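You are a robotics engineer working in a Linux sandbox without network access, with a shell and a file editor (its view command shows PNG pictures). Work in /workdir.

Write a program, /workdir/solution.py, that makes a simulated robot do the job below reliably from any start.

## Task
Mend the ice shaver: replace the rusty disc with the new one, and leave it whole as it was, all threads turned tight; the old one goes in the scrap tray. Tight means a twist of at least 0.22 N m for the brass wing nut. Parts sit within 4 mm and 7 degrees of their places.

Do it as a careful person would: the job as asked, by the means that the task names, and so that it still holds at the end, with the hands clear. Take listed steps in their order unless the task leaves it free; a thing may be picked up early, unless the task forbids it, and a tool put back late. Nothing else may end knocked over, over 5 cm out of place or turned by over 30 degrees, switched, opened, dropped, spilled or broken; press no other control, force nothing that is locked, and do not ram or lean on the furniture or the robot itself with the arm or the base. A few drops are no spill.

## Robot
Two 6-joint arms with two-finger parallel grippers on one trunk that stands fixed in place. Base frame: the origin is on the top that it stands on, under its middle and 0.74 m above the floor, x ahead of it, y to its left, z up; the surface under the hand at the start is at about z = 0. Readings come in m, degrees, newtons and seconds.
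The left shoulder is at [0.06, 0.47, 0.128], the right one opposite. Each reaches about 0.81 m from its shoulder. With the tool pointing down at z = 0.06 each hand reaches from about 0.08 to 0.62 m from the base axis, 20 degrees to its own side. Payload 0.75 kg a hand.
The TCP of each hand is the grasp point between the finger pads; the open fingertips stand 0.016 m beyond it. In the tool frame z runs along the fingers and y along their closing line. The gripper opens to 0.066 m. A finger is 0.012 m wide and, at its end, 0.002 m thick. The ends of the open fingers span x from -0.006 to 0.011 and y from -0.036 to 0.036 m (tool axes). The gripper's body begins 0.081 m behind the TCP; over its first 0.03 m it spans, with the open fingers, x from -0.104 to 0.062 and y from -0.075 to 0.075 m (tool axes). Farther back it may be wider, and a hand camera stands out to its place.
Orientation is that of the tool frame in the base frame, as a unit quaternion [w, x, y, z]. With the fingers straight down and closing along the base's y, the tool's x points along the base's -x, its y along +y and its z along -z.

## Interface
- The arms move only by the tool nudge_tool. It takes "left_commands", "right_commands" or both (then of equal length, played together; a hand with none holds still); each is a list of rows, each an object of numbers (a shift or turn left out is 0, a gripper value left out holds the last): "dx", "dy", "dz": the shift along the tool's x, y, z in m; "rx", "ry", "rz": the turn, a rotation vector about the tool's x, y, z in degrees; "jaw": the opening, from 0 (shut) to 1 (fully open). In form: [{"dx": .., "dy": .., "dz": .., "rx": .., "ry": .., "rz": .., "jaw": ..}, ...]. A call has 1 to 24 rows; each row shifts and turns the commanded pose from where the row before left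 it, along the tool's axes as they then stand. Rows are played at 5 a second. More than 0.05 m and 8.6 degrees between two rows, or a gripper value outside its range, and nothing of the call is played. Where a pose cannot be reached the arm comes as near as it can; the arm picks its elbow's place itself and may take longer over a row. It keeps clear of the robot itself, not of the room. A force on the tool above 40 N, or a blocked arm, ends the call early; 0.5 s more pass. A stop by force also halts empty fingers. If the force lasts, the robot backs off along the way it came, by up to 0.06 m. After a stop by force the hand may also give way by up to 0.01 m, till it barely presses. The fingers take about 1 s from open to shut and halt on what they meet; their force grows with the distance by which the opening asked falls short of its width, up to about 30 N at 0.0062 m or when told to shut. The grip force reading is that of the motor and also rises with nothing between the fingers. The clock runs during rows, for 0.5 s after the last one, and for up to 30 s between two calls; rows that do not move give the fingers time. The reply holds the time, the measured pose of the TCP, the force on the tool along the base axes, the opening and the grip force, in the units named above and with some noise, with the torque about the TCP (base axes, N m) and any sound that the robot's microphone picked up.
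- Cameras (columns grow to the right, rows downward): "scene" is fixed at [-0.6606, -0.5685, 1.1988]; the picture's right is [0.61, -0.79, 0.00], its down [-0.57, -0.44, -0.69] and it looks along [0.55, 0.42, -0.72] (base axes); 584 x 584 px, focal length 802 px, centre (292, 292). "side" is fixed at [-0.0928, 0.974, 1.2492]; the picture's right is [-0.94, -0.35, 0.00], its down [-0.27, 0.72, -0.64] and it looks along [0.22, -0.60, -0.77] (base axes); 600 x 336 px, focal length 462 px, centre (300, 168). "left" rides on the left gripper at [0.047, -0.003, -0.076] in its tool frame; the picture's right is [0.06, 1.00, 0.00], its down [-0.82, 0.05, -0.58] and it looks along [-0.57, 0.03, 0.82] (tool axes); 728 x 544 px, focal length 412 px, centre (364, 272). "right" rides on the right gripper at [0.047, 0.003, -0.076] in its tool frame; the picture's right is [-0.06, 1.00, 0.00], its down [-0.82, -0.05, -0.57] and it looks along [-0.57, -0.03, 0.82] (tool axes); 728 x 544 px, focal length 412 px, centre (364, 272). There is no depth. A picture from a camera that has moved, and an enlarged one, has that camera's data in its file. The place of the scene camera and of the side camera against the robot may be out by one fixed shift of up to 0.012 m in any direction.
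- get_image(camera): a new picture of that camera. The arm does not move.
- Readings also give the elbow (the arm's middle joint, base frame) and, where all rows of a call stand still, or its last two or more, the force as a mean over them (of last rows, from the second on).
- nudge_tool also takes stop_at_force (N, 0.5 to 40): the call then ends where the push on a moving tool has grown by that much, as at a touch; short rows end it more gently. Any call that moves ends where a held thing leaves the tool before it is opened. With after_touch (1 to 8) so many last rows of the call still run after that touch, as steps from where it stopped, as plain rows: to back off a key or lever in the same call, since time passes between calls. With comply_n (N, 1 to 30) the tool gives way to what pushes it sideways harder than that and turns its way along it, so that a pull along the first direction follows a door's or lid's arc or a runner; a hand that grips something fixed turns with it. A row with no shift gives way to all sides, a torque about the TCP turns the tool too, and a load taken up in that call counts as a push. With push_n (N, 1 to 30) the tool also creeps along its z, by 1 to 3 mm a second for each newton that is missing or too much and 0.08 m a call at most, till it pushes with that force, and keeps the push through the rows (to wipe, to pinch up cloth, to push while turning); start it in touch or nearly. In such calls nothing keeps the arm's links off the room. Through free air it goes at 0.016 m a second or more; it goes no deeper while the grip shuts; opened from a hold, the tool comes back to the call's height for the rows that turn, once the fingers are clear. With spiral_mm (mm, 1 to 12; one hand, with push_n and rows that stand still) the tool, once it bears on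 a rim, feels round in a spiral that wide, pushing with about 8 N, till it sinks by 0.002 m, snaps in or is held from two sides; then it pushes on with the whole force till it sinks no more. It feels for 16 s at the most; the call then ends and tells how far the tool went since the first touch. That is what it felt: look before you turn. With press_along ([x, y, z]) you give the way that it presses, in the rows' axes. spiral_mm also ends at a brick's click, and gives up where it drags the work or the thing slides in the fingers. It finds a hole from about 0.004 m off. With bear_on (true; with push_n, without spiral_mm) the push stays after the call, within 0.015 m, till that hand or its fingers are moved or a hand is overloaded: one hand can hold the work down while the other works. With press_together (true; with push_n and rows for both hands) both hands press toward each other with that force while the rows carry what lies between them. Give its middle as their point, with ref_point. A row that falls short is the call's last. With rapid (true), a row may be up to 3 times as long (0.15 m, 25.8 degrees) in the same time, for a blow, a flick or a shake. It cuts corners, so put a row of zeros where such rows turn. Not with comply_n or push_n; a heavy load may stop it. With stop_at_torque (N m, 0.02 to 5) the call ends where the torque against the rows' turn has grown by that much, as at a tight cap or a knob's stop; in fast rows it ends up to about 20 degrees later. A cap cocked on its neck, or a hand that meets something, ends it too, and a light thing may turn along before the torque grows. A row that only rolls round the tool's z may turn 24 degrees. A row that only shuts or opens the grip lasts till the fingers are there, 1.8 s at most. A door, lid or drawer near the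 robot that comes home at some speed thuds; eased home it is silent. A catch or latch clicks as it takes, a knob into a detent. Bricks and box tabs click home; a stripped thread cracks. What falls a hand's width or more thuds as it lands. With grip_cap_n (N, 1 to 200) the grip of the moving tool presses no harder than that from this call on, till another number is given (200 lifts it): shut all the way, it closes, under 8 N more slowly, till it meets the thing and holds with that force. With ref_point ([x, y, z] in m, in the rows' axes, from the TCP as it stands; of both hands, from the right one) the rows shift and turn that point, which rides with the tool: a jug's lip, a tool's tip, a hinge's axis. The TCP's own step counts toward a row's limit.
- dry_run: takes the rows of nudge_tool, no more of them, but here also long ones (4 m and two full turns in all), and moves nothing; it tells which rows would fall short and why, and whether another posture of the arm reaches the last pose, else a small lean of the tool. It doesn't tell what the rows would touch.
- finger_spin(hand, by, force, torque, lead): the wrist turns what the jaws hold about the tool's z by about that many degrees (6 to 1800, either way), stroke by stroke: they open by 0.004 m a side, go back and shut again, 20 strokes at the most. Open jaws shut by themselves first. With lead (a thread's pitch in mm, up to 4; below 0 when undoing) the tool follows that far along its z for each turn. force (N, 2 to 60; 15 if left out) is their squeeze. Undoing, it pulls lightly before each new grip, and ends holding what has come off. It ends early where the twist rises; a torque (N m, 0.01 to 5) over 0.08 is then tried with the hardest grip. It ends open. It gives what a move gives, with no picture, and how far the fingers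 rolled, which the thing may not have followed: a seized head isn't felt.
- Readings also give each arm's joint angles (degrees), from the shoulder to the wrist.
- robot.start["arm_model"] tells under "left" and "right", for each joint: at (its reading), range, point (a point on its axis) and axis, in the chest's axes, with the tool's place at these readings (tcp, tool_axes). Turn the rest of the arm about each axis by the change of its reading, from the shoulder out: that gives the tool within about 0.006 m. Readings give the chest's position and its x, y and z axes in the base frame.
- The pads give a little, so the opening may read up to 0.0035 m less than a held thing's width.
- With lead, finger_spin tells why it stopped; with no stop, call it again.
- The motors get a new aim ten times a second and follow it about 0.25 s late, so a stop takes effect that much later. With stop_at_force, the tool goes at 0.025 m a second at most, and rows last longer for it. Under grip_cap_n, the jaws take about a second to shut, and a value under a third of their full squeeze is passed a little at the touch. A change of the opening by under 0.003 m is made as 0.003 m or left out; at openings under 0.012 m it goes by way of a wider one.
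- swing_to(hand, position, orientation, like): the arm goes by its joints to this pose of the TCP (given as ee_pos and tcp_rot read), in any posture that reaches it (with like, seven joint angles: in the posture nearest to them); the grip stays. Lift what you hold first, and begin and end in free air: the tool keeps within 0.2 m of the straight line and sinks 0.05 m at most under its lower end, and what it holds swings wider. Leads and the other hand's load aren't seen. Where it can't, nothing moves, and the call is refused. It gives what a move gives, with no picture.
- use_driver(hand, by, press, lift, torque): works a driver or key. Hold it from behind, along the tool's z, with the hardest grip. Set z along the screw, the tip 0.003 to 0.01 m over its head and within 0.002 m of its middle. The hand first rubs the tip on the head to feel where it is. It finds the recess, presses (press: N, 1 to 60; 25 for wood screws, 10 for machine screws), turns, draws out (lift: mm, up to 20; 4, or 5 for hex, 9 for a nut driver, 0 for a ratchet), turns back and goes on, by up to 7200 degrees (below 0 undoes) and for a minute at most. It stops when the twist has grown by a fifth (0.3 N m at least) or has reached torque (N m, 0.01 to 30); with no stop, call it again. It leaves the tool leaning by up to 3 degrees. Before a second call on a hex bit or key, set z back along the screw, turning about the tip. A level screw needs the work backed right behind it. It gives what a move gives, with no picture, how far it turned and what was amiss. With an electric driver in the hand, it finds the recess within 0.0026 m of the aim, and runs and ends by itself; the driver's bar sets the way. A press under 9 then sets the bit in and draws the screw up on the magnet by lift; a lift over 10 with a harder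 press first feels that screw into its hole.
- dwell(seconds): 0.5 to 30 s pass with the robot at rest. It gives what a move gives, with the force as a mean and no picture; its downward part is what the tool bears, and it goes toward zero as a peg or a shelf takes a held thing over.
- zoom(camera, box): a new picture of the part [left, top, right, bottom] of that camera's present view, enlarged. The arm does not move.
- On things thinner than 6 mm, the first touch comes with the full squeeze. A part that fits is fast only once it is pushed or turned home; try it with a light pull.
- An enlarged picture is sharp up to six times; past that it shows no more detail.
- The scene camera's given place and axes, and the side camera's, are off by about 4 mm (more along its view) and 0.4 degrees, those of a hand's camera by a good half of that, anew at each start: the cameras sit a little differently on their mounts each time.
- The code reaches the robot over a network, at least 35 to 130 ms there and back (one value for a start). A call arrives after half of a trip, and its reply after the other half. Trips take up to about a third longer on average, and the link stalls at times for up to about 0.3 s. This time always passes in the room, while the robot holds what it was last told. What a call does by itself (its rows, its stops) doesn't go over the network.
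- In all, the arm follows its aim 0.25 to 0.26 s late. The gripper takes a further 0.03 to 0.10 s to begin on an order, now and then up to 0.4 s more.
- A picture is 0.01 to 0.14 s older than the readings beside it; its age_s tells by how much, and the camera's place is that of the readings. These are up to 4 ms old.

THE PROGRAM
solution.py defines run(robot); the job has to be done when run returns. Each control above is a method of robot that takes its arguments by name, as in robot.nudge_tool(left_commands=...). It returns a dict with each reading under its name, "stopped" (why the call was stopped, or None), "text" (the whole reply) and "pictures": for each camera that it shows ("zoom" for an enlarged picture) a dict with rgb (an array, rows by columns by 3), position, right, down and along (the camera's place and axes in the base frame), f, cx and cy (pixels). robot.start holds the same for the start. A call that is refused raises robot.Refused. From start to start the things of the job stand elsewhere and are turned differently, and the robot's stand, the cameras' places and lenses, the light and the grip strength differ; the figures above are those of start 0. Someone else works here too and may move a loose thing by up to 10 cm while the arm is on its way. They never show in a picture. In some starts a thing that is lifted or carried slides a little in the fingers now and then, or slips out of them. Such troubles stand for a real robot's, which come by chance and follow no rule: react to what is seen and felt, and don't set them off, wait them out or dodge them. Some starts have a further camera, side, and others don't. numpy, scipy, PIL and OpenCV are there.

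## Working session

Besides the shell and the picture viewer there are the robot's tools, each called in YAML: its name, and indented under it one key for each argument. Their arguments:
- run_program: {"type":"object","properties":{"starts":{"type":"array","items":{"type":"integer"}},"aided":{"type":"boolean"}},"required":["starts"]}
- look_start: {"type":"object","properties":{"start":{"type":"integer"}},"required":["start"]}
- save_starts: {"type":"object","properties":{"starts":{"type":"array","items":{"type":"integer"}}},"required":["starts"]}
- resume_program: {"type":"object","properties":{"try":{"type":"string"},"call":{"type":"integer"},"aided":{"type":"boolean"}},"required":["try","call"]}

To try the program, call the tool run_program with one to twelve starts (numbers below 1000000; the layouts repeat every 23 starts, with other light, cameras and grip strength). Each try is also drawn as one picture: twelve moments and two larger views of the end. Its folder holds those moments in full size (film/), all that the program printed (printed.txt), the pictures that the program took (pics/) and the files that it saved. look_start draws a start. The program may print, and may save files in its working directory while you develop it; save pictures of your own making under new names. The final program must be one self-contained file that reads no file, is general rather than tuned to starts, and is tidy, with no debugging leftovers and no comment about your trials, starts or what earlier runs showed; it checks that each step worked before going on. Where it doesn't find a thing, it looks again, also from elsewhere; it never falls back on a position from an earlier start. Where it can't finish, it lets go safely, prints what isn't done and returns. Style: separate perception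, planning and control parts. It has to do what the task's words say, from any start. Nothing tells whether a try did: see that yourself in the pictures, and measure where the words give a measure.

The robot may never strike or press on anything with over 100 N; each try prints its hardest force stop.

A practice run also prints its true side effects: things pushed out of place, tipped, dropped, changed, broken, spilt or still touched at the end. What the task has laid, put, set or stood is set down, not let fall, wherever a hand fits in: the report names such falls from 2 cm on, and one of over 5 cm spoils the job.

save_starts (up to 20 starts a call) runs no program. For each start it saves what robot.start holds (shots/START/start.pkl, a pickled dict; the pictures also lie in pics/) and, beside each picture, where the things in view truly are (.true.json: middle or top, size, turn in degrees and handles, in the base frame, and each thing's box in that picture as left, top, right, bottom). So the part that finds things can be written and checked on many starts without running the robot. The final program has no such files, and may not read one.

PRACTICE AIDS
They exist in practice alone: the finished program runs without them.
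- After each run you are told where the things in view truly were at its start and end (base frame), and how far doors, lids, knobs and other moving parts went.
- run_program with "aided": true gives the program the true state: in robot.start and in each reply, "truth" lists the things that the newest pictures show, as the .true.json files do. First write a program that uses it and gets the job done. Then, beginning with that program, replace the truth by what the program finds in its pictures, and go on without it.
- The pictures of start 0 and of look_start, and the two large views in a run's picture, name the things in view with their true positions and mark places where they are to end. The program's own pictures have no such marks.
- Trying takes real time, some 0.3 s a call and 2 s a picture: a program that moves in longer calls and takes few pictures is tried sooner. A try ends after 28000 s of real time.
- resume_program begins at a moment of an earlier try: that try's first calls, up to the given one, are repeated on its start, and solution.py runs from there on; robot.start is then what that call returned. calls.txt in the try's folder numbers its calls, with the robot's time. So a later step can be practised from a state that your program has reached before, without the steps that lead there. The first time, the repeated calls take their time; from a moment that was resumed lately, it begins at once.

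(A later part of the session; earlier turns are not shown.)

```bash
cd /workdir && cat src/60_arm.py src/70_worker.py
```

```text
# =============================================================================
# Control
# =============================================================================

OPENING = 0.066
ROW = ("dx", "dy", "dz", "rx", "ry", "rz")


class Link:
    """Passes calls on to the robot, and each new reading to both arms."""

    def __init__(self, robot):
        self.robot, self.start = robot, robot.start
        self.arms = [Arm(self, side) for side in ("left", "right")]

    def nudge(self, side, rows, **options):
        """Play rows; returns why they were stopped, or None."""
        try:
            reply = self.robot.nudge_tool(**{f"{side}_commands": rows}, **options)
        except self.robot.Refused as refusal:
            raise Failure(f"a move was refused: {refusal}") from refusal
        for arm in self.arms:
            arm.read(reply)
        return reply["stopped"] or ("out of reach" if "out of reach" in reply["text"] else None)

    def picture(self, camera, box=None):
        if box is None:
            return self.robot.get_image(camera=camera)["pictures"][camera]
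        return self.robot.zoom(camera=camera, box=[float(value) for value in box])["pictures"]["zoom"]


class Stopped(Failure):
    """The robot ended a move early."""


class Arm:
    """Moves one hand to true poses, making up for the joints' sag and friction.

    A joint stays put until its command leaves a dead band.  The arm keeps track of
    the middle and the half width of each band, and commands to its edge to move.
    """

    def __init__(self, link, side):
        self.link, self.side = link, side
        self.chain = Chain(link.start["arm_model"][side], np.array(link.start["chest position"]))
        self.read(link.start)
        self.aim = self.joints
        mount = inverse(self.chain.tool(self.joints)) @ Picture(link.start["pictures"][side]).camera
        self.calibration = Calibration(self.chain, mount)
        self.anchor = np.eye(4)  # what the last sighting adds to the calibration, near where it was made
        self.middle, self.trend = np.zeros(6), np.zeros(6)
        self.band = np.array([0.16, 0.55, 0.36, 0.13, 0.2, 0.15])
        self.load = None

    def read(self, reply):
        """Take in a reply; the pose that it gives sharpens its rounded joint angles."""
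        w, x, y, z = reply[f"{self.side}_tcp_rot"]
        reading = pose(reply[f"{self.side}_ee_pos"], Rotation.from_quat([x, y, z, w]).as_matrix())
        joints = np.array(reply[f"{self.side}_joint angles"])[Chain.JOINTS]
        tool, points, axes = self.chain.links(joints)
        matrix = WEIGHTS[:, None] * twists(points, axes, position(tool))
        miss = WEIGHTS * difference(reading, tool)
        self.joints = joints + np.linalg.solve(matrix.T @ matrix + np.eye(6), matrix.T @ miss)
        self.width = reply[f"{self.side}_grip_width"]
        self.support = reply[f"{self.side}_force"][2]
        self.twist = -reading[:3, 2] @ reply[f"{self.side}_wrist_torque"]

    def links(self, joints):
        tool, points, axes = self.calibration.links(joints)
        return self.anchor @ tool, apply(self.anchor, points), axes @ self.anchor[:3, :3].T

    @property
    def tool(self):
        return self.anchor @ self.calibration.tool(self.joints)

    @property
    def foot(self):
        return apply(self.calibration.stand, self.chain.points[0] * [1, 1, 0])

    @property
    def carried(self):
        """The pose of the held part."""
        return self.tool @ self.load.pose

    def take(self, name, frame):
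        """Note where a held part is; the fingers square the spindle's flats better than a picture shows them."""
        if name == SPINDLE:
            frame = frame @ pose(yaw=wrap(heading_of(self.tool) - yaw_of(frame), 90))
        self.load = Load(name, inverse(self.tool) @ frame)

    def bodies(self):
        tool, points, _ = self.links(self.joints)
        limbs = draw_limbs([points[1], points[2], points[4], apply(tool, [0, 0, -0.14])])
        bodies = hand_bodies(tool, self.width, self.load, self.side)
        return {**bodies, (self.side, "limbs"): Body(limbs, pose()),
                (self.side, "pedestal"): Body(PEDESTAL, pose(self.foot, self.calibration.stand[:3, :3]))}

    def sighted(self, camera, spread):
        """Take in where the hand's camera was found to be."""
        self.calibration.learn(self.joints, camera, spread)
        self.anchor = camera @ inverse(self.calibration.camera(self.joints))

    def picture(self, around=None, radius=None):
        """A picture of the hand's camera, enlarged on a ball round a point if one is given."""
        whole = Picture(self.link.start["pictures"][self.side], self.tool @ self.calibration.mount)
        if around is None:
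            return Picture(self.link.picture(self.side), whole.camera)
        half = np.clip(whole.focal * radius / norm(around - whole.eye) / whole.size[1], 0.09, 0.5) * whole.size
        middle = np.clip(whole.project(around), half, whole.size - half)
        return Picture(self.link.picture(self.side, np.r_[middle - half, middle + half]), whole.camera)

    def joints_for(self, goal, near):
        return solve_joints(self.links, goal, near, self.chain.limits)

    def posture_for(self, goal):
        """The joint angles for a pose anywhere, with the elbow up and the wrist's roll inside its range."""
        x, y, _ = (position(goal) - self.foot) @ self.calibration.stand[:3, :3]
        waist = -np.degrees(np.arctan2(y, x))
        joints = np.array([waist, 0, 90, 0, 90, heading_of(inverse(self.calibration.stand) @ goal) + waist])
        joints = solve_joints(self.links, goal, joints, self.chain.limits + np.outer([-1, 1], [0, 0, 0, 0, 0, 360]))
        return self.joints_for(goal, np.r_[joints[:5], wrap(joints[5])])

    def path_between(self, start, end, step=0.03):
        """Joint angles that move the tool along a straight line."""
        first, last = (position(self.links(joints)[0]) for joints in (start, end))
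        count = int(max(norm(last - first) / step, np.abs(end - start).max() / 6.5)) + 1
        line = zip(np.linspace(first, last, count + 1)[1:-1], np.linspace(start, end, count + 1)[1:-1])
        return np.array([self.joints_for(pose(spot, self.links(joints)[0][:3, :3]), joints) for spot, joints in line] + [end])

    def send(self, rows, aims, **options):
        """Play rows that lead to the given commands of the joints."""
        for first in range(0, len(rows), 24):
            stopped = self.link.nudge(self.side, rows[first:first + 24], **options)
            self.aim = self.joints if stopped else aims[:first + 24][-1]
            if stopped:
                raise Stopped(stopped)

    def play(self, aims, jaw=None):
        """Command a series of joint angles, in rows that the robot accepts, and then perhaps the jaws."""
        series = [self.aim]
        for aim in aims:
            step = difference(self.chain.tool(aim), self.chain.tool(series[-1]))
            count = int(max(norm(step[:3]) / 0.04, norm(step[3:]) / 7.5)) + 1
            series += list(np.linspace(series[-1], aim, count + 1)[1:])
        poses = [self.chain.tool(joints) for joints in series]
        steps = [inverse(before) @ after for before, after in zip(poses, poses[1:])]
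        rows = [dict(zip(ROW, [*position(step).tolist(), *turn_vector(step[:3, :3]).tolist()])) for step in steps]
        self.send(rows + ([] if jaw is None else [{"jaw": jaw}]), series[1:])

    def follow(self, path, free=True):
        """Go along a path of joint angles; in free air, learn from where the joints come to rest."""
        before = self.joints
        steps = np.diff(np.vstack([before, path]), axis=0)
        trends = np.sign(steps) * (np.abs(steps) * len(path) > 0.05)
        aims = list(path + self.middle + trends * self.band)
        if len(path) > 1:
            aims.insert(0, before + self.middle + trends[0] * self.band)
        self.play(aims)
        trend = trends[-1]
        if free:
            lag = np.clip(path[-1] - self.joints, -2, 2) * (trend != 0)
            if np.abs(path[-1] - before).max() > 3:
                self.middle = self.middle + 0.85 * lag
            else:
                turned_back = trend * self.trend < 0
                self.band = np.clip(self.band + 0.2 * turned_back * trend * lag, 0.05, 1.2)
                self.middle = self.middle + np.where(turned_back, 0.35, 0.6) * lag
        self.trend = np.where(trend != 0, trend, self.trend)

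    def move(self, goal, step=0.03, free=True):
        """Go straight to a pose nearby."""
        self.follow(self.path_between(self.joints, self.joints_for(goal, self.joints), step), free)

    def settle(self, goal, across=0.6 * MM, along=1.0 * MM):
        """Correct the pose until it is within the given distances across and along the vertical."""
        for _ in range(10):
            miss = difference(goal, self.tool)
            if norm(miss[:2]) < across and abs(miss[2]) < along and norm(miss[3:]) < 0.7:
                return
            lean = miss[3:] * min(1, 0.25 / (norm(miss[3:]) + 1e-9))
            self.move(motion(np.r_[0, 0, 0, -lean], position(goal)) @ goal, step=0.01)
        if norm(difference(goal, self.tool)[:3]) > 3 * MM:
            raise Failure("the hand does not come to rest where it should")

    def feel_to(self, goal, step):
        """Go straight up or down to a pose in short steps; False where something is in the way."""
        rise = height_of(goal) - height_of(self.tool)
        way, count = np.sign(rise), int(abs(rise) / step) + 1
        for left in np.linspace(rise, 0, count + 1)[1:]:
            before, waypoint = height_of(self.tool), raised(goal, -left)
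            self.move(waypoint, free=False)
            lag, progress = way * (height_of(waypoint) - height_of(self.tool)), way * (height_of(self.tool) - before)
            if lag > 3.5 * MM and progress < 0.5 * abs(rise) / count or -way * self.support > 22:
                return False
        return True

    def roll(self, angle, **options):
        """Turn the hand about its fingers, anticlockwise as seen from above."""
        count = int(abs(angle) / 22.6) + 1
        aims = np.linspace(self.aim, self.aim + [0, 0, 0, 0, 0, angle], count + 1)[1:]
        self.send([{"rz": float(-angle / count)}] * count, aims, **options)
        self.trend[5] = np.sign(angle)

    def relax(self):
        """Stop pushing: command the middle of each dead band."""
        self.play([self.joints + self.middle])

    def jaws(self, width):
        """Stop pushing, and open or shut the fingers."""
        self.play([self.joints + self.middle], jaw=float(np.clip(width / OPENING, 0, 1)))

    def steady_twist(self):
        """The torque against a clockwise turn, as the mean of a few readings."""
        readings = [self.twist]
        for _ in range(3):
            self.send([{}], [self.aim])
            readings.append(self.twist)
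        return float(np.mean(readings))


class Worker:
    """The handling of parts: each skill looks before it acts, and checks what it did."""

    HOVER, CLOSE = 0.09, 0.03
    FEELERS = np.array([(0, 0, 0), (0, 0, 0), (0, 1, 0), (0, -1, 0), (1, 0, 0), (-1, 0, 0)]) * 0.8 * MM

    def __init__(self, bench, eyes, planner):
        self.bench, self.eyes, self.planner = bench, eyes, planner

    def travel(self, arm, goal):
        if norm((goal - arm.tool)[:2, 3]) > 0.1:
            arm.anchor = np.eye(4)
        for leg in self.planner.route(arm, goal):
            arm.follow(leg)
        if arm.load and not self.holds(arm, arm.load.name):
            raise Failure(f"the {arm.load.name} has slipped out")

    def visits(self, arm, goals):
        """Pause at each of the poses to which there is a clear way."""
        for goal in goals:
            try:
                self.travel(arm, goal)
            except NoWay:
                continue
            yield

    def tour(self, arm):
        """Pause where the hand is, and then at the lookouts."""
        yield
        yield from self.visits(arm, self.planner.lookouts(arm))

    def leads(self, arm, name):
        """Pause each time the bench has a likely place for a thing."""
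        if name in self.bench.bodies:
            yield
        for _ in self.tour(arm):
            for picture in [arm.picture(), *self.eyes.overview()]:
                if self.eyes.spot(picture, name, arm.foot, 0.6):
                    self.bench.unsure.add(name)
                    yield
                    break

    def find(self, arm, name, view):
        """Measure a thing on the table from the pose that view() gives; search for it if it is not there."""
        for _ in self.leads(arm, name):
            self.travel(arm, view())
            if self.eyes.locate(arm, name):
                return
        raise Failure(f"the {name} is not to be found")

    def look(self, arm, name):
        if self.bench.in_shaver(name):
            self.eyes.measure(arm, name)
        elif not self.eyes.locate(arm, name):
            raise Failure(f"the {name} is not where it was")

    @staticmethod
    def holds(arm, name):
        return abs(arm.width - PARTS[name].width) < 4 * MM

    def straddle(self, arm, name):
        """Bring the open fingers round a part."""
        def over(height):
            return raised(self.bench.pose(name) @ self.planner.grip_for(arm, name), height)

        arm.jaws(PARTS[name].opening)
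        if not self.bench.in_shaver(name):
            self.find(arm, name, lambda: over(self.HOVER))
        for _ in range(4):
            self.travel(arm, over(self.CLOSE))
            self.look(arm, name)
            goal = over(0)
            miss = difference(raised(goal, self.CLOSE), arm.tool)
            if norm(miss[:2]) < 0.01 and norm(miss[3:]) < 15:
                arm.settle(raised(goal, self.CLOSE - 4 * MM), across=1.2 * MM, along=2 * MM)
                if not arm.feel_to(raised(goal, 2 * MM), 8 * MM):
                    raise Failure(f"the fingers met something at the {name}")
                return arm.settle(goal)
        raise Failure(f"the {name} does not stay in its place")

    def close_on(self, arm, name):
        arm.jaws(0)
        if not self.holds(arm, name):
            raise Failure(f"the fingers did not close on the {name} as they should")

    def lift(self, arm, name):
        """Lift the gripped part clear, and see how it lies in the fingers."""
        in_shaver = self.bench.in_shaver(name)
        arm.take(name, self.bench.bodies.pop(name).pose)
        if in_shaver:
            rise = height_of(PARTS[name].home) + PARTS[name].entry + 0.012 - height_of(arm.carried)
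            try:
                arm.move(raised(arm.tool, rise), step=3 * MM)
            except Stopped:
                self.release(arm)
                raise
            self.eyes.measure(arm, name)
        else:
            arm.move(raised(arm.tool, 0.05), step=0.012)
            self.eyes.check_load(arm)

    def pick(self, arm, name):
        self.straddle(arm, name)
        self.close_on(arm, name)
        self.lift(arm, name)

    def release(self, arm):
        """Let go of a part that has come to rest, and draw the hand up."""
        name = arm.load.name
        self.bench.put(name, arm.carried)
        arm.load = None
        arm.jaws(PARTS[name].opening)
        arm.move(raised(arm.tool, 0.045), step=0.009)

    def lay_down(self, arm, place):
        """Lower the held part until it touches down at a place, and let go."""
        name = arm.load.name
        arm.move(raised(place, 0.012) @ inverse(arm.load.pose), step=0.012)
        arm.settle(raised(place, 0.008) @ inverse(arm.load.pose), across=2 * MM, along=2 * MM)
        touched = not arm.feel_to(raised(place, -0.012) @ inverse(arm.load.pose), 2.5 * MM)
        if not touched or height_of(arm.carried) > height_of(place) + 5 * MM:
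            raise Failure(f"the {name} did not touch down where it should")
        self.release(arm)
        self.look(arm, name)

    def park(self, arm, taker=None):
        """Lay the held part on a free spot of the table."""
        for _ in self.tour(arm):
            self.eyes.check_load(arm)
            place = self.planner.parking(arm, taker)
            if place is not None:
                self.travel(arm, raised(place, 0.05) @ inverse(arm.load.pose))
                self.eyes.check_load(arm)
                return self.lay_down(arm, place)
        raise Failure(f"no room on the table for the {arm.load.name}")

    def lower_in(self, arm, seat, top, bottom):
        """Line the held part up at one height over a seat, and ease it down to another."""
        name = arm.load.name

        def tool(height, feeler):
            return shifted(raised(seat, height), feeler) @ inverse(arm.load.pose)

        for feeler in self.FEELERS:
            arm.settle(tool(top, feeler))
            self.eyes.measure(arm, name)
            arm.settle(tool(top, feeler), across=0.4 * MM)
            arm.feel_to(tool(bottom or -6 * MM, feeler), 2 * MM)
            arm.relax()
            height = height_of(self.eyes.measure(arm, name)) - height_of(seat)
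            if height < bottom + (3 * MM if bottom else 1.5 * MM):
                return
            arm.move(raised(arm.tool, top - height), step=5 * MM, free=False)
        raise Failure(f"the {name} does not go in")

    def insert(self, arm):
        """Put the held part in its place in the shaver."""
        name = arm.load.name
        part, seat = PARTS[name], self.planner.seat_for(arm)
        self.travel(arm, raised(seat, part.entry + 0.02) @ inverse(arm.load.pose))
        self.eyes.measure(arm, name)
        if part.mate:
            self.lower_in(arm, self.planner.meeting(name, seat), part.entry + 3 * MM, part.gate)
        self.lower_in(arm, seat, part.gate or part.entry + 3 * MM, 0)
        self.release(arm)
        self.eyes.measure(arm, name)

    def check_grip(self, arm):
        """Where the held part has slid too far in the fingers to be fitted, lay it down."""
        name = arm.load.name
        offset, tilt = norm(arm.load.pose[:2, 3]), 180 - tilt_of(arm.load.pose)
        if tilt > 12 or name in NUTS and (offset > 1.5 * MM or tilt > 4):
            self.park(arm)
            raise Failure(f"the {name} lay askew in the fingers")

    def back_off(self, arm):
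        """Stop pushing, take note of a part that has slipped out, and draw the hand up."""
        arm.relax()
        if arm.load and not self.holds(arm, arm.load.name):
            name, frame = arm.load.name, arm.carried
            arm.load = None
            self.bench.put(name, PARTS[name].home if over_shaver(frame) else levelled(frame))
            self.bench.unsure.add(name)
        if not arm.load and arm.width < 0.03:
            arm.jaws(arm.width + 0.025)
        if height_of(arm.tool) < 0.25:
            arm.feel_to(raised(arm.tool, 0.04), 0.01)


class NutDriver:
    """Turns the wing nuts, half a turn at a stroke."""

    PLAY = 22  # a nut lags by this much, until its wings bear on the fingers
    TIGHT = 0.36  # N m; well above the 0.22 asked for, as the reading is rough

    def __init__(self, worker, arm):
        self.worker, self.arm = worker, arm
        self.bench, self.eyes = worker.bench, worker.eyes

    def rise(self, name):
        """How far a nut stands above its seat."""
        return height_of(self.bench.pose(name)) - height_of(PARTS[name].home)

    def on_stud(self, name, rise, heading):
        """The pose of the tool on a nut."""
        return raised(PARTS[name].home, rise) @ pose(yaw=heading - HEADING) @ PARTS[name].grips[0]

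    def turn(self, name, angle, **options):
        """Turn the gripped nut, and keep track of where that takes it."""
        arm, start = self.arm, self.arm.joints[5]
        try:
            arm.roll(angle, **options)
        finally:
            rise = max(0.0, self.rise(name) + PITCH * (arm.joints[5] - start) / 360)
            yaw = heading_of(arm.tool) - HEADING - np.sign(angle) * self.PLAY
            self.bench.put(name, raised(PARTS[name].home, rise) @ pose(yaw=yaw))

    def wind_back(self, name, heading, look):
        """Open the fingers and bring them to where the next stroke begins."""
        arm = self.arm
        arm.jaws(PARTS[name].opening)
        arm.roll(heading - heading_of(arm.tool))
        if look:
            self.eyes.measure(arm, name)
        arm.settle(self.on_stud(name, self.rise(name), heading))

    def yields(self):
        """Whether the gripped nut follows a light pull."""
        arm, before = self.arm, height_of(self.arm.tool)
        arm.relax()
        arm.move(raised(arm.tool, 2.5 * MM), free=False)
        return height_of(arm.tool) > before + 1.5 * MM

    def unscrew(self, name):
        """Take a nut off its stud; it stays in the fingers."""
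        arm = self.arm
        self.worker.straddle(arm, name)
        for stroke in range(24):
            self.worker.close_on(arm, name)
            self.turn(name, STROKE[1] - heading_of(arm.tool))
            if self.rise(name) > PARTS[name].entry - 1.5 * MM and self.yields():
                return self.worker.lift(arm, name)
            self.wind_back(name, STROKE[0], look=stroke % 4 == 0)
        raise Failure(f"the {name} does not come off")

    def start_thread(self):
        """Set the held nut on its stud and turn it until the thread has caught."""
        arm, name = self.arm, self.arm.load.name
        entry = PARTS[name].entry

        def tool(rise, feeler):
            upright = self.on_stud(name, rise, STROKE[1])
            return shifted(upright, position(raised(PARTS[name].home, rise) - upright @ arm.load.pose) + feeler)

        self.worker.travel(arm, tool(entry + 0.02, 0))
        self.eyes.measure(arm, name)
        for feeler in self.worker.FEELERS:
            arm.settle(tool(entry + 3 * MM, feeler))
            self.eyes.measure(arm, name)
            self.worker.check_grip(arm)
            arm.settle(tool(entry + 3 * MM, feeler), across=0.4 * MM)
            arm.feel_to(tool(entry - 8 * MM, feeler), 1.5 * MM)
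            arm.roll(STROKE[0] - STROKE[1], stop_at_torque=self.TIGHT)
            frame = arm.carried
            if not self.yields():
                self.bench.put(name, frame)
                arm.load = None
                return
            arm.move(raised(arm.tool, 5 * MM))
            arm.roll(STROKE[1] - STROKE[0])
        raise Failure(f"the thread of the {name} does not catch")

    def fast_stroke(self, name):
        """One stroke while the nut runs free; False if it met resistance."""
        self.worker.close_on(self.arm, name)
        try:
            self.turn(name, STROKE[0] - heading_of(self.arm.tool), stop_at_torque=self.TIGHT)
        except Stopped:
            return False
        return True

    def slow_stroke(self, name):
        """One stroke in small steps; True once the nut is tight."""
        arm = self.arm
        arm.roll(6)
        arm.roll(-6)
        idle = arm.steady_twist()
        self.worker.close_on(arm, name)
        while heading_of(arm.tool) > STROKE[0]:
            self.turn(name, -4 if arm.twist - idle > 0.12 else -10)
            if arm.twist - idle > self.TIGHT and arm.steady_twist() - idle > self.TIGHT:
                return True
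        return False

    def screw_down(self, name):
        """With the fingers round a nut on its stud, turn it until it is tight."""
        arm, free = self.arm, True
        for stroke in range(24):
            self.wind_back(name, STROKE[1], look=stroke % 4 == 0 or self.rise(name) < 1.5 * PITCH)
            if free and self.rise(name) > 0.9 * PITCH:
                free = self.fast_stroke(name)
            elif self.slow_stroke(name):
                arm.take(name, self.bench.bodies.pop(name).pose)
                self.worker.release(arm)
                return self.eyes.measure(arm, name)
        raise Failure(f"the {name} does not get tight")
```

```bash
cd /workdir && cat src/80_job.py; cat dev/harness.py; cat lg; cat dev/replay.py; ls runs | tail -20; ls exp
```

```text
# =============================================================================
# The job
# =============================================================================

def views(*rows):
    return [pose(row[:3], down(*row[3:])) for row in rows]


# Poses from which each hand sees the shaver: x, y, z, heading and lean.
VIEWS = {"left": views((0.03, 0.13, 0.31, -80, 0), (0.10, 0.06, 0.28, -130, 0), (-0.03, 0.10, 0.29, -40, 0),
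                       (0.12, 0.0, 0.27, -180, 0), (0.03, 0.17, 0.20, -100, 10), (0.0, 0.04, 0.29, -90, 0)),
         "right": views((0.16, -0.25, 0.27, 90, 0), (0.10, -0.18, 0.26, 115, 10), (0.12, -0.24, 0.15, 100, 35),
                        (0.17, -0.15, 0.16, 135, 35))}
WATCH, = views((0.16, -0.30, 0.25, 118, 30))


class Job:
    """The steps of the job.  Each can be begun again from whatever state a failure has left."""

    TRIES = 5

    def __init__(self, robot):
        self.link, self.bench = Link(robot), Bench()
        self.left, self.right = self.link.arms
        self.eyes, self.planner = Eyes(self.link, self.bench), Planner(self.bench, self.link.arms)
        self.worker = Worker(self.bench, self.eyes, self.planner)
        self.driver = NutDriver(self.worker, self.left)

    def steps(self):
        steps = [("find the shaver", self.find_shaver), ("calibrate the hands", self.calibrate),
                 ("look over the table", self.survey)]
        steps += [(f"take off the {name}", partial(self.take_off, name)) for name in (*reversed(STACK), OLD_DISC)]
        steps += [(f"put the {OLD_DISC} in the {TRAY}", self.scrap)]
        steps += [(f"fit the {name}", partial(self.fasten if name in NUTS else self.put_on, name))
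                  for name in (NEW_DISC, *STACK)]
        return steps + [("check the shaver", self.check)]

    def find_shaver(self):
        for _ in self.worker.tour(self.left):
            pictures = self.eyes.overview()
            if self.eyes.find_shaver(pictures):
                for name, centre in ((LEAFLET, (0.3, 0.2, 0)), (TRAY, self.right.foot)):
                    any(self.eyes.spot(picture, name, np.array(centre), 0.55) for picture in self.eyes.overview())
                return
        raise Failure("the shaver is not to be found")

    def calibrate(self):
        self.worker.travel(self.right, WATCH)
        for arm in self.left, self.right:
            self.worker.travel(arm, VIEWS[arm.side][0])
            for width in (0.03, OPENING):
                arm.jaws(width)
                self.eyes.sight_fingers(arm)
            self.eyes.sight_shaver(arm)
            for _ in self.worker.visits(arm, VIEWS[arm.side][1:]):
                self.eyes.sight_shaver(arm)
            if len(arm.calibration.sightings) < 3:
                raise Failure(f"the {arm.side} hand does not see the shaver")
            self.worker.travel(arm, WATCH if arm is self.right else VIEWS[arm.side][0])

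    def watch(self):
        """Have the right hand's camera watch the shaver."""
        if not self.eyes.watcher:
            self.worker.travel(self.right, WATCH)
            self.right.jaws(OPENING)
            if self.eyes.sight_shaver(self.right):
                self.eyes.watcher = self.right

    def survey(self):
        """Find the new disc, and where the table is free."""
        self.eyes.note_ground(self.eyes.overview())
        for count, _ in enumerate(self.worker.tour(self.left)):
            picture = self.left.picture()
            for name in {LEAFLET, NEW_DISC} - self.bench.bodies.keys():
                self.eyes.spot(picture, name, self.left.foot, 0.6)
            self.eyes.note_ground([picture])
            if count >= 4 and {LEAFLET, NEW_DISC} <= self.bench.bodies.keys():
                break
        if NEW_DISC not in self.bench.bodies:
            raise Failure(f"the {NEW_DISC} is not to be found")

    def take_off(self, name):
        self.watch()
        if self.bench.in_shaver(name) and name in NUTS:
            self.driver.unscrew(name)
        elif self.bench.in_shaver(name):
            self.worker.pick(self.left, name)
        if self.left.load:
            self.worker.park(self.left, taker=self.right if name == OLD_DISC else None)

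    def scrap(self):
        arm, worker = self.right, self.worker

        def over_tray(height):
            tray = levelled(self.bench.pose(TRAY))
            places = [raised(tray, height) @ pose(yaw=yaw) for yaw in (0, 180)]
            return min(places, key=lambda place: abs(arm.posture_for(place @ inverse(arm.load.pose))[5]))

        self.eyes.watcher = None
        worker.travel(self.left, next(self.planner.lookouts(self.left)))
        if not arm.load:
            worker.find(arm, TRAY, lambda: pose(position(self.bench.pose(TRAY)) + [0, -0.05, 0.16], down(90)))
            worker.pick(arm, OLD_DISC)
        worker.find(arm, TRAY, lambda: over_tray(0.04) @ inverse(arm.load.pose))
        self.eyes.check_load(arm)
        arm.settle(over_tray(0.035) @ inverse(arm.load.pose), across=2 * MM, along=3 * MM)
        worker.lay_down(arm, over_tray(3 * MM))

    def seated(self, name):
        """Whether a part, as last measured, is at home in the shaver."""
        if not self.bench.in_shaver(name):
            return False
        part, frame = PARTS[name], self.bench.pose(name)
        miss = difference(frame, part.home)
        askew = name not in NUTS and abs(wrap(yaw_of(frame), min(part.period, 90))) > 6 and name != DRUM
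        return norm(miss[:2]) < 3.3 * MM and abs(miss[2]) < 1.5 * MM and tilt_of(frame) < 3 and not askew

    def put_on(self, name):
        self.watch()
        if not self.left.load:
            self.worker.pick(self.left, name)
        self.worker.insert(self.left)
        if not self.seated(name):
            raise Failure(f"the {name} does not sit right")

    def fasten(self, name):
        self.watch()
        if self.bench.in_shaver(name):
            self.worker.straddle(self.left, name)
        else:
            if not self.left.load:
                self.worker.pick(self.left, name)
            self.driver.start_thread()
        self.driver.screw_down(name)
        if not self.seated(name):
            self.driver.unscrew(name)
            raise Failure(f"the {name} jammed before it was down")

    def check(self):
        self.worker.travel(self.left, VIEWS["left"][0])
        self.eyes.measure(self.left, WHEEL)
        amiss = [name for name in (NEW_DISC, *STACK) if not self.seated(name)]
        if amiss:
            raise Failure(f"out of place: {', '.join(amiss)}")

    def back_off(self):
        """After a failure: stop pushing, take note of a lost part, and draw the working hands up."""
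        for arm in self.link.arms:
            if arm is not self.eyes.watcher:
                self.worker.back_off(arm)

    def attempt(self, step):
        for _ in range(self.TRIES):
            try:
                step()
                return True
            except Failure as failure:
                print(f"    {failure}")
                self.back_off()
        return False

    def give_up(self):
        """Lay down whatever the hands hold."""
        for arm in self.link.arms:
            self.attempt(lambda: arm.load and self.worker.park(arm))

    def do(self):
        steps = self.steps()
        for index, (title, step) in enumerate(steps):
            print(title)
            if not self.attempt(step):
                self.give_up()
                print("Not done: " + "; ".join(title for title, _ in steps[index:]))
                return
        print("Done.")


def run(robot):
    Job(robot).do()
import pickle,time,traceback,os,sys,functools
import numpy as np, cv2
import sol
from sol import *
np.set_printoptions(precision=1,suppress=True,linewidth=200,floatmode='fixed',sign=' ')
S6=np.repeat([1000,1],3)
class G: n=0; t=0; truth=[]; origin=None; pics=[]; depth=0; job=None; last=None; fits=[]; live=False; steps=[]
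import builtins
def both(*a,**k):
    if G.live:
        with open('log.txt','a') as f: builtins.print(*a,file=f)
    if not G.live or not str(a[0]).startswith(('  [','==')): builtins.print('%d:'%G.n,*a,flush=True)
print=sol.print=both
def log(*a): print('  [%4d %5.0f]'%(G.n,G.t),*a)
class Wrap:
    def __init__(s,robot): s.r=robot; s.start=robot.start; s.Refused=robot.Refused
    def __getattr__(s,name):
        def f(**k):
            G.n+=1; r=getattr(s.r,name)(**k)
            G.t=r.get('time_s',G.t)
            if r.get('truth'): G.truth=r['truth']
            if name in('get_image','zoom'):
                (c,p),=r['pictures'].items(); G.pics.append((G.n,c,{k:v for k,v in p.items() if k!='rgb'}))
            else: G.last=r
            tx=r.get('text','')
            if r.get('stopped'): log('STOPPED',r['stopped'],'|',tx[:300].replace('\n',' / '))
            elif any(w in tx for w in('sound','thud','click','crack','short','reach')): log('TEXT',[l for l in tx.split('\n') if any(w in l for w in('sound','thud','click','crack','short','reach'))])
            return r
        return f
sol.Link.__getstate__=lambda s:{k:v for k,v in s.__dict__.items() if k not in('robot','start')}
def fmt(P): return '(%.1f %.1f %.1f y%.1f t%.1f)'%(*(P[:3,3]*1000),yaw_of(P),tilt_of(P))
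def fmtT(T): return '(%.1f %.1f %.1f h%.1f t%.1f)'%(*(T[:3,3]*1000),heading_of(T),180-tilt_of(T))
TN={WHEEL:'hand wheel',NUTS[0]:'brass wing nut',NUTS[1]:'brass wing nut',LEAFLET:'shaver leaflet'}
def true(name,P):
    ts=[t for t in G.truth if t['name']==TN.get(name,name)]
    if not ts or G.origin is None: return ''
    t=min(ts,key=lambda t:norm(np.array(t['centre'])-G.origin-P[:3,3]))
    c=(np.array(t['centre'])-G.origin)*1000; z=t['foot_top_z'][0]*1000
    me=corners_of([Body(PARTS[name].solids,P)]); mc=apply(P,centre_of(Body(PARTS[name].solids,pose())))*1000
    return 'true(%.0f %.0f %.0f y%.0f t%d) err(%.1f %.1f %.1f y%.0f)'%(c[0],c[1],z,wrap(t['yaw']+90),t['tilt'],*(mc-c),wrap(yaw_of(P)-t['yaw']-90,PARTS[name].period))
_fit=sol.fit
def fit_(pictures,scene,names,movers,reach=6.0):
    r=_fit(pictures,scene,names,movers,reach); G.fits.append((pictures,dict(scene),names,movers,reach,r)); return r
sol.fit=fit_
def short(n): return n[0][0]+str(n[1]) if isinstance(n,tuple) else n.split()[-1][:5] if n not in NUTS else n[0]+'nut'
def sup(r): return ' '.join('%s %.2f/%d'%(short(n),*s) for n,s in r.items())
def eyes(name):
    f=getattr(sol.Eyes,name)
    @functools.wraps(f)
    def g(s,*a):
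        top=G.depth==0; G.depth+=1; n0=G.n; t0=time.process_time()
        if top:
            G.fits=[]; pics=G.pics; G.pics=[]
            blob=pickle.dumps((s,name,a)) if G.live else None
            arm=a[0] if isinstance(a[0],sol.Arm) else None; T0=arm and arm.tool; W0=s.watcher and s.watcher.tool
        r='FAIL'
        try: r=f(s,*a); return r
        finally:
            G.depth-=1
            if top:
                if blob:
                    os.makedirs('snaps',exist_ok=True); G.k=getattr(G,'k',0)+1
                    pickle.dump((blob,G.pics,G.truth,G.origin),open('snaps/%04d_%03d_%s.pkl'%(n0+1,G.k,name),'wb'))
                nm=next((x for x in a if isinstance(x,str)),arm and arm.load and arm.load.name)
                sc=s.scene(); out=[name,arm.side[0] if arm else '',nm or '','' if isinstance(r,np.ndarray) or r is None else r]
                if nm in sc: out+=[fmt(sc[nm].pose),true(nm,sc[nm].pose)]
                if arm and arm.load: out+=['grip',fmtT(inverse(arm.load.pose))]
                if name in('measure','sight_shaver'): out+=['dT',difference(arm.tool,T0)*S6]
                if name=='measure' and W0 is not None: out+=['dW',difference(s.watcher.tool,W0)[:3]*1000]
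                if name=='sight_fingers': out+=[arm.calibration.mount[:3,3]*1000]
                if name=='find_shaver': out+=[fmt(inverse(s.link.arms[0].calibration.stand))]
                fs=G.fits
                if len(fs)>4: out+=['|',' '.join('%.2f'%overall(x[5].values()).share for x in fs),'/%d'%overall(fs[-1][5].values()).count]
                else: out+=['|',' ; '.join(sup(x[5]) for x in fs)]
                log(*out,'%.1fs'%(time.process_time()-t0))
    setattr(sol.Eyes,name,g)
for n in('find_shaver','sight_fingers','sight_shaver','spot','locate','check_load','measure'): eyes(n)
def traced(cls,name,say):
    f=getattr(cls,name)
    @functools.wraps(f)
    def g(s,*a,**k):
        n0=G.n; t0=time.process_time(); r='FAIL'; G.steps0=len(G.steps)
        try: r=f(s,*a,**k); return r
        finally:
            m=say(s,a,r,G.n-n0,time.process_time()-t0)
            if m: log(name,m)
    setattr(cls,name,g)
def force(arm): return 'F%s'%np.array(G.last[arm.side+'_force'])
traced(sol.Arm,'settle',lambda s,a,r,n,t:n and '%d %s'%(n,difference(a[0],s.tool)*S6))
traced(sol.Arm,'move',lambda s,a,r,n,t:G.steps.append(np.r_[difference(a[0],s.tool)[:3]*1000,G.last[s.side+'_force'][2]]))
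traced(sol.Arm,'feel_to',lambda s,a,r,n,t:'%s %s %s lagz %s Fz %s xy %s'%(r,fmtT(s.tool),force(s),np.array(G.steps[-n:])[:,2],np.array(G.steps[-n:])[:,3],np.array(G.steps[-1][:2])))
traced(sol.Arm,'jaws',lambda s,a,r,n,t:a[0]==0 and '%.1f %s %s'%(s.width*1000,fmtT(s.tool),force(s)))
traced(sol.Arm,'roll',lambda s,a,r,n,t:'%.0f %s tw %.2f lag %.2f w %.1f %s'%(a[0],fmtT(s.tool),s.twist,(s.joints-s.aim)[5],s.width*1000,force(s)))
traced(sol.Arm,'steady_twist',lambda s,a,r,n,t:'%.3f'%r)
traced(sol.Worker,'travel',lambda s,a,r,n,t:'%s %s %d calls miss %s %.1fs'%(a[0].side[0],fmtT(a[1]),n,difference(a[1],a[0].tool)*S6,t))
traced(sol.Planner,'parking',lambda s,a,r,n,t:'%s %.1fs'%(fmt(r) if isinstance(r,np.ndarray) else r,t))
traced(sol.NutDriver,'yields',lambda s,a,r,n,t:'%s %s %s'%(r,fmtT(s.arm.tool),force(s.arm)))
_send=sol.Arm.send
def send_(s,rows,aims,**k):
    j0=s.joints; a0=s.aim
    try: return _send(s,rows,aims,**k)
    finally:
        with open('trace.txt','a') as f:
            f.write('%d %.2f %s %d '%(G.n,G.t,s.side[0],len(rows))+' '.join('%.3f'%v for v in np.r_[a0,s.aim,j0,s.joints,s.middle,s.band])+'\n')
sol.Arm.send=send_
def run(robot,state,last):
    G.live=True
    w=Wrap(robot); first=0
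    if state:
        job,first,G.n,G.origin,start=pickle.load(open(state,'rb')); job.link.robot=w; job.link.start=start
        for a in job.link.arms: a.read(robot.start)
        for n,b in job.bench.bodies.items():
            if n in PARTS: job.bench.put(n,b.pose)
    else:
        job=Job(w)
        G.truth=robot.start.get('truth',[])
        c=[t for t in G.truth if t['name']=='cross bar']
        if c: G.origin=np.array([*np.round(c[0]['centre'][:2],2),0])
    pickle.dump(job.link.start,open('start.pkl','wb'))
    if isinstance(last,str):
        try: exec(open(last).read(),{**globals(),'job':job})
        except Exception: print(traceback.format_exc())
        return
    steps=job.steps(); t0=time.time()
    try:
        for i,(title,step) in enumerate(steps):
            if i<first: continue
            pickle.dump((job,i,G.n,G.origin,job.link.start),open('state_%d.pkl'%i,'wb'))
            print('== %d %s (call %d, %.0f s real)'%(i,title,G.n,time.time()-t0),flush=True)
            if i>last: return
            if not job.attempt(step):
                print('NOT DONE'); job.give_up(); return
        print('DONE (call %d, %.0f s real, cpu %.0f)'%(G.n,time.time()-t0,time.process_time()))
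    except Exception: print(traceback.format_exc())
#!/bin/bash
# lg RUN FROM TO [width]
d=$(ls -d /workdir/runs/$1* | head -1); f=$d/log.txt; [ -f $f ] || f=$d/printed.txt
awk -v a=$2 -v b=$3 '{ if (match($0,/^  \[ *[0-9]+/)) n=substr($0,4,RLENGTH-3)+0; if (n>=a && n<=b) print }' $f | cut -c1-${4:-250}
"""replay.py RUN CALL... : re-run the looks at these calls with the present code and draw them to /tmp/a.png"""
import sys,glob,os; sys.path.insert(0,'/workdir/dev')
from harness import *
from PIL import Image
def overlay(pic,groups,others=(),scale=1.3,spacing=3):
    im=cv2.resize(pic.rgb.astype(np.uint8),None,fx=scale,fy=scale,interpolation=cv2.INTER_CUBIC)
    cols=[(0,255,255),(0,255,0),(255,0,255),(60,120,255),(255,255,255),(255,255,0),(255,128,0)]
    for k,b in enumerate(groups):
        if not any(s.trust>0 for s in b.solids): continue
        e,_=visible_edges(pic,[b],[g for g in groups if g is not b]+list(others),spacing)
        for p in (pic.project(e.point)+0.5)*scale-0.5:
            cv2.circle(im,(int(round(p[0]*16)),int(round(p[1]*16))),8,cols[k%len(cols)],-1,cv2.LINE_AA,4)
    return im
def sheet(ims,cols,out='/tmp/a.png',maxw=1900):
    h=max(i.shape[0] for i in ims);w=max(i.shape[1] for i in ims); cols=min(cols,len(ims))
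    W=np.zeros((h*((len(ims)+cols-1)//cols),w*cols,3),np.uint8)
    for k,i in enumerate(ims): W[(k//cols)*h:(k//cols)*h+i.shape[0],(k%cols)*w:(k%cols)*w+i.shape[1]]=i
    if W.shape[1]>maxw: W=cv2.resize(W,None,fx=maxw/W.shape[1],fy=maxw/W.shape[1],interpolation=cv2.INTER_AREA)
    Image.fromarray(W).save(out)
class Fake:
    def __init__(s,run,pics): s.run,s.pics=run,list(pics)
    def get_image(s,**k):
        n,c,d=s.pics.pop(0); G.n=n
        return {'pictures':{c:{**d,'rgb':np.array(Image.open(glob.glob(f'{s.run}/pics/{n:03d}_{c}.png')[0]).convert('RGB'))}}}
    zoom=get_image
def rundir(r): return glob.glob(f'/workdir/runs/{r}*')[0] if not os.path.isdir(r) else r
def load(f):
    run=os.path.dirname(os.path.dirname(f))
    blob,pics,G.truth,G.origin=pickle.load(open(f,'rb')); e,name,a=pickle.loads(blob)
    e.link.robot=Fake(run,pics); e.link.start=pickle.load(open(run+'/start.pkl','rb'))
    for n,b in e.bench.bodies.items():
        if n in PARTS: e.bench.put(n,b.pose)
    return e,name,a
def replay(f):
    e,name,a=load(f)
    try: getattr(e,name)(*a)
    except Failure as x: print('   ',x)
    return e,name,a
def drawn(fitted):
    pictures,scene,names,movers,reach,r=fitted
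    B={n:Body(b.solids,moved(b.pose,[m for m in movers if n in m.bodies])) for n,b in scene.items()}
    return [overlay(p.seen_from(moved(p.camera,[m for m in movers if p in m.pictures])),[B[n] for n in names],[b for n,b in B.items() if n not in names]) for p in pictures]
def snap(run,call): return [f for f in sorted(glob.glob(rundir(run)+'/snaps/*.pkl')) if int(os.path.basename(f)[:4])<=call][-1]
if __name__=='__main__':
    ims=[]
    for c in sys.argv[2:]:
        f=snap(sys.argv[1],int(c)) if '_' not in c else glob.glob(rundir(sys.argv[1])+f'/snaps/*{c}*')[0]
        e,name,a=replay(f)
        if G.fits: ims+=drawn(G.fits[-1] if name in('measure','check_load') else max(G.fits,key=lambda x:overall(x[5].values()).share))
    sheet(ims,2)
011_start3
012_start3
013_start3
014_start3
015_start3
016_start3
016_start8
017_start3
018_start3
019_start3
020_start3
021_start3
022_start0
022_start1
022_start13
022_start21
022_start6
022_start7
022_start8
022_start9
e1.py
```

```bash
cd /workdir && ./lg 022_start6 310 400 330
```

```text
  [ 311   448] measure l cross bar  (-0.1 0.1 150.0 y0.1 t0.5) true(0 0 150 y0 t0) err(-0.2 0.2 0.1 y0) dT [-0.2  0.2  0.4  0.0 -0.1 -0.0] dW [ 0.2 -0.1 -0.0] | frame 0.88/415 bar 0.87/446 spind 0.88/209 drum 0.98/363 disc 0.87/11 0.5s
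  [ 313   450] settle 2 [ 0.1  0.4  1.4 -0.1 -0.0  0.3]
  [ 316   453] feel_to True (-0.9 -2.4 172.8 h-89.7 t0.5) F[ 0.2 -1.6  4.7] lagz [-1.3 -0.3  0.2] Fz [ 4.9  3.9  4.7] xy [ 0.6 -0.4]
  [ 317   453] settle 1 [ 0.2 -0.2  0.1  0.0 -0.1 -0.3]
  [ 318   455] jaws 27.7 (-0.6 -2.3 170.4 h-89.5 t0.3) F[ 1.1  1.4  0.4]
  [ 321   460] measure l cross bar  (-1.2 0.1 208.2 y-0.0 t0.7) true(-1 -1 207 y0 t1) err(-0.2 1.0 0.2 y-0) grip (0.0 -2.9 19.7 h-89.7 t0.2) dT [-0.0 -0.3 -0.3  0.0 -0.0 -0.0] dW [-0.1 -0.0  0.1] | frame 0.89/467 bar 0.88/531 spind 0.87/147 drum 1.00/371 disc 0.92/11 0.6s
  [ 322   460] check_load l cross bar  (-1.2 0.1 208.2 y-0.0 t0.6) true(-1 -1 207 y0 t1) err(-0.2 1.0 0.3 y-0) grip (-0.0 -2.9 19.7 h-89.7 t0.2) | bar 0.88/336 0.3s
  [ 322   460] parking (-119.1 237.6 -2.1 y-120.3 t0.0) 0.1s
  [ 326   471] travel l (-121.6 239.1 67.6 h150.0 t0.2) 4 calls miss [-1.9  0.3  0.8  0.1  0.3 -0.5] 0.2s
  [ 327   471] check_load l cross bar  (-116.9 237.3 47.3 y-119.7 t0.4) true(-117 238 47 y-120 t0) err(-0.0 -0.7 0.4 y0) grip (-0.0 -3.1 19.5 h-89.7 t0.2) | bar 0.93/336 0.2s
  [ 329   473] settle 1 [-1.3 -0.1  0.4 -0.4  0.3  0.2]
  [ 331   475] feel_to False (-120.4 239.4 24.7 h149.8 t0.3) F[-0.3  1.0  0.1] lagz [-2.2 -4.6] Fz [ 1.2  0.1] xy [-1.4 -0.2]
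    the cross bar did not touch down where it should
  [ 337   480] feel_to True (-118.4 240.2 75.2 h149.5 t0.7) F[ -0.2  -1.4 -11.9] lagz [-7.1 -4.0 -6.4 -7.2 -6.4] Fz [-11.8 -11.9 -11.7 -10.0 -11.9] xy [ 0.1  0.5]
  [ 338   480] check_load l cross bar  (-115.6 238.9 55.6 y-120.8 t0.9) true(-116 239 56 y-121 t1) err(0.3 -0.3 -0.3 y0) grip (-0.0 -3.1 19.6 h-89.8 t0.2) | bar 0.92/336 0.2s
  [ 338   480] parking (-119.1 237.6 -2.1 y-120.2 t0.0) 0.1s
  [ 340   482] travel l (-121.8 239.2 67.5 h150.0 t0.2) 2 calls miss [-1.0 -0.4 -3.0 -0.2 -0.0  0.6] 0.1s
  [ 341   482] check_load l cross bar  (-118.2 238.0 50.9 y-120.8 t0.2) true(-118 238 51 y-121 t0) err(-0.2 -0.0 -0.0 y0) grip (-0.0 -3.1 19.5 h-89.8 t0.2) | bar 0.92/336 0.2s
  [ 343   485] settle 1 [-0.4 -0.3 -0.7 -0.1 -0.1 -0.2]
  [ 345   486] feel_to False (-121.3 239.7 25.7 h150.1 t0.2) F[-0.5  0.2  0.4] lagz [-2.0 -4.2] Fz [ 2.1  0.4] xy [-0.5 -0.5]
    the cross bar did not touch down where it should
  [ 351   491] feel_to True (-120.0 240.9 74.3 h150.2 t0.7) F[ -1.0  -2.0 -11.3] lagz [-7.3 -5.6 -7.9 -3.8 -4.8] Fz [-11.5 -11.3 -11.8  -8.6 -11.3] xy [ 0.7  1.3]
  [ 352   491] check_load l cross bar  (-117.2 239.6 54.7 y-120.1 t0.9) true(-117 240 55 y-120 t1) err(-0.3 -0.5 -0.3 y-0) grip (-0.0 -3.1 19.6 h-89.8 t0.2) | bar 0.92/336 0.2s
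  [ 352   491] parking (-119.1 237.6 -2.1 y-120.2 t0.0) 0.1s
  [ 354   494] travel l (-121.7 239.2 67.5 h150.0 t0.2) 2 calls miss [ 0.5 -0.1 -1.4 -0.1 -0.1 -0.2] 0.1s
  [ 355   494] check_load l cross bar  (-119.6 237.8 49.3 y-120.0 t0.2) true(-120 238 49 y-120 t0) err(0.4 -0.2 0.4 y-0) grip (-0.0 -3.1 19.5 h-89.8 t0.2) | bar 0.92/336 0.2s
  [ 357   496] settle 1 [-1.0 -0.2 -0.4 -0.2  0.0 -0.1]
  [ 359   498] feel_to False (-120.5 239.8 25.4 h150.1 t0.1) F[ 0.4 -0.7  1.5] lagz [-2.0 -4.1] Fz [ 1.6  1.5] xy [-1.3 -0.6]
    the cross bar did not touch down where it should
  [ 365   503] feel_to True (-120.5 238.2 76.7 h150.0 t0.4) F[ -0.8  -1.3 -11.0] lagz [-7.4 -4.3 -7.8 -4.3 -7.7] Fz [-13.9  -7.1 -11.0  -7.6 -11.0] xy [ 1.8  3.1]
  [ 366   503] check_load l cross bar  (-117.7 236.7 51.2 y-120.1 t0.5) true(-118 237 51 y-120 t0) err(0.2 -0.4 -0.7 y-0) grip (-0.0 -3.1 25.5 h-89.9 t0.1) | bar 0.90/325 0.2s
  [ 366   503] parking (-119.1 237.6 -2.1 y59.9 t0.0) 0.1s
  [ 369   519] travel l (-116.4 236.1 73.4 h-30.0 t0.1) 3 calls miss [ 1.2  7.1 -8.9  1.5 -0.8  2.4] 0.2s
  [ 370   519] check_load l cross bar FAIL (-120.5 230.1 56.8 y57.5 t1.6) true(-123 232 3 y12 t39) err(2.6 -1.6 6.9 y45) grip (-0.0 -3.1 25.5 h-89.9 t0.1) | 0.20 0.30 0.32 0.30 0.30 /246 0.3s
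    the cross bar is not seen in the fingers
  [ 375   523] feel_to True (-119.0 227.6 121.1 h-31.4 t0.7) F[ -1.9  -0.6 -10.2] lagz [ 0.9  0.8  0.8  1.2] Fz [-11.5 -10.6  -9.9 -10.2] xy [ 1.5  1.3]
  [ 376   523] check_load l cross bar FAIL (-121.7 228.9 95.6 y58.5 t0.7) true(-124 230 41 y15 t38) err(2.3 -0.9 6.6 y43) grip (-0.0 -3.1 25.5 h-89.9 t0.1) | 0.23 0.28 0.32 0.28 0.33 /250 0.4s
    the cross bar is not seen in the fingers
  [ 381   528] feel_to True (-122.0 223.2 156.1 h-29.3 t1.7) F[ -0.6  -1.2 -10.1] lagz [-0.6  0.7  1.4  1.8] Fz [ -7.8  -9.1 -11.1 -10.1] xy [ 2.8  4.1]
NOT DONE
  [ 382   528] check_load l cross bar FAIL (-124.2 225.3 130.6 y60.6 t1.6) true(-127 226 75 y18 t38) err(2.5 -1.0 6.7 y43) grip (-0.0 -3.1 25.5 h-89.9 t0.1) | 0.29 0.30 0.32 0.27 0.31 /226 0.4s
    the cross bar is not seen in the fingers
  [ 388   533] feel_to True (-125.9 217.4 189.7 h-28.0 t3.7) F[  0.1  -0.2 -10.1] lagz [ 0.3  0.5  0.5  2.3  2.1] Fz [ -8.9  -9.6  -9.3  -8.9 -10.1] xy [ 2.9  4.3]
  [ 389   533] check_load l cross bar FAIL (-127.6 220.2 164.2 y62.0 t3.6) true(-130 221 107 y20 t38) err(1.8 -1.5 6.3 y42) grip (-0.0 -3.1 25.5 h-89.9 t0.1) | 0.29 0.35 0.32 0.33 0.34 /281 0.4s
    the cross bar is not seen in the fingers
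  [ 395   538] feel_to True (-132.3 208.1 223.6 h-26.1 t5.1) F[ 3.7  5.9 -9.5] lagz [ 0.6  1.0  1.1  1.2  0.7] Fz [ -9.0  -8.0 -10.0  -9.2  -9.5] xy [ 4.2  6.0]
  [ 396   538] check_load l cross bar FAIL (-133.7 211.3 198.2 y63.8 t5.1) true(-136 212 141 y23 t38) err(1.6 -1.6 6.2 y41) grip (-0.0 -3.1 25.5 h-89.9 t0.1) | 0.32 0.28 0.28 0.36 0.35 /269 0.4s
    the cross bar is not seen in the fingers
```

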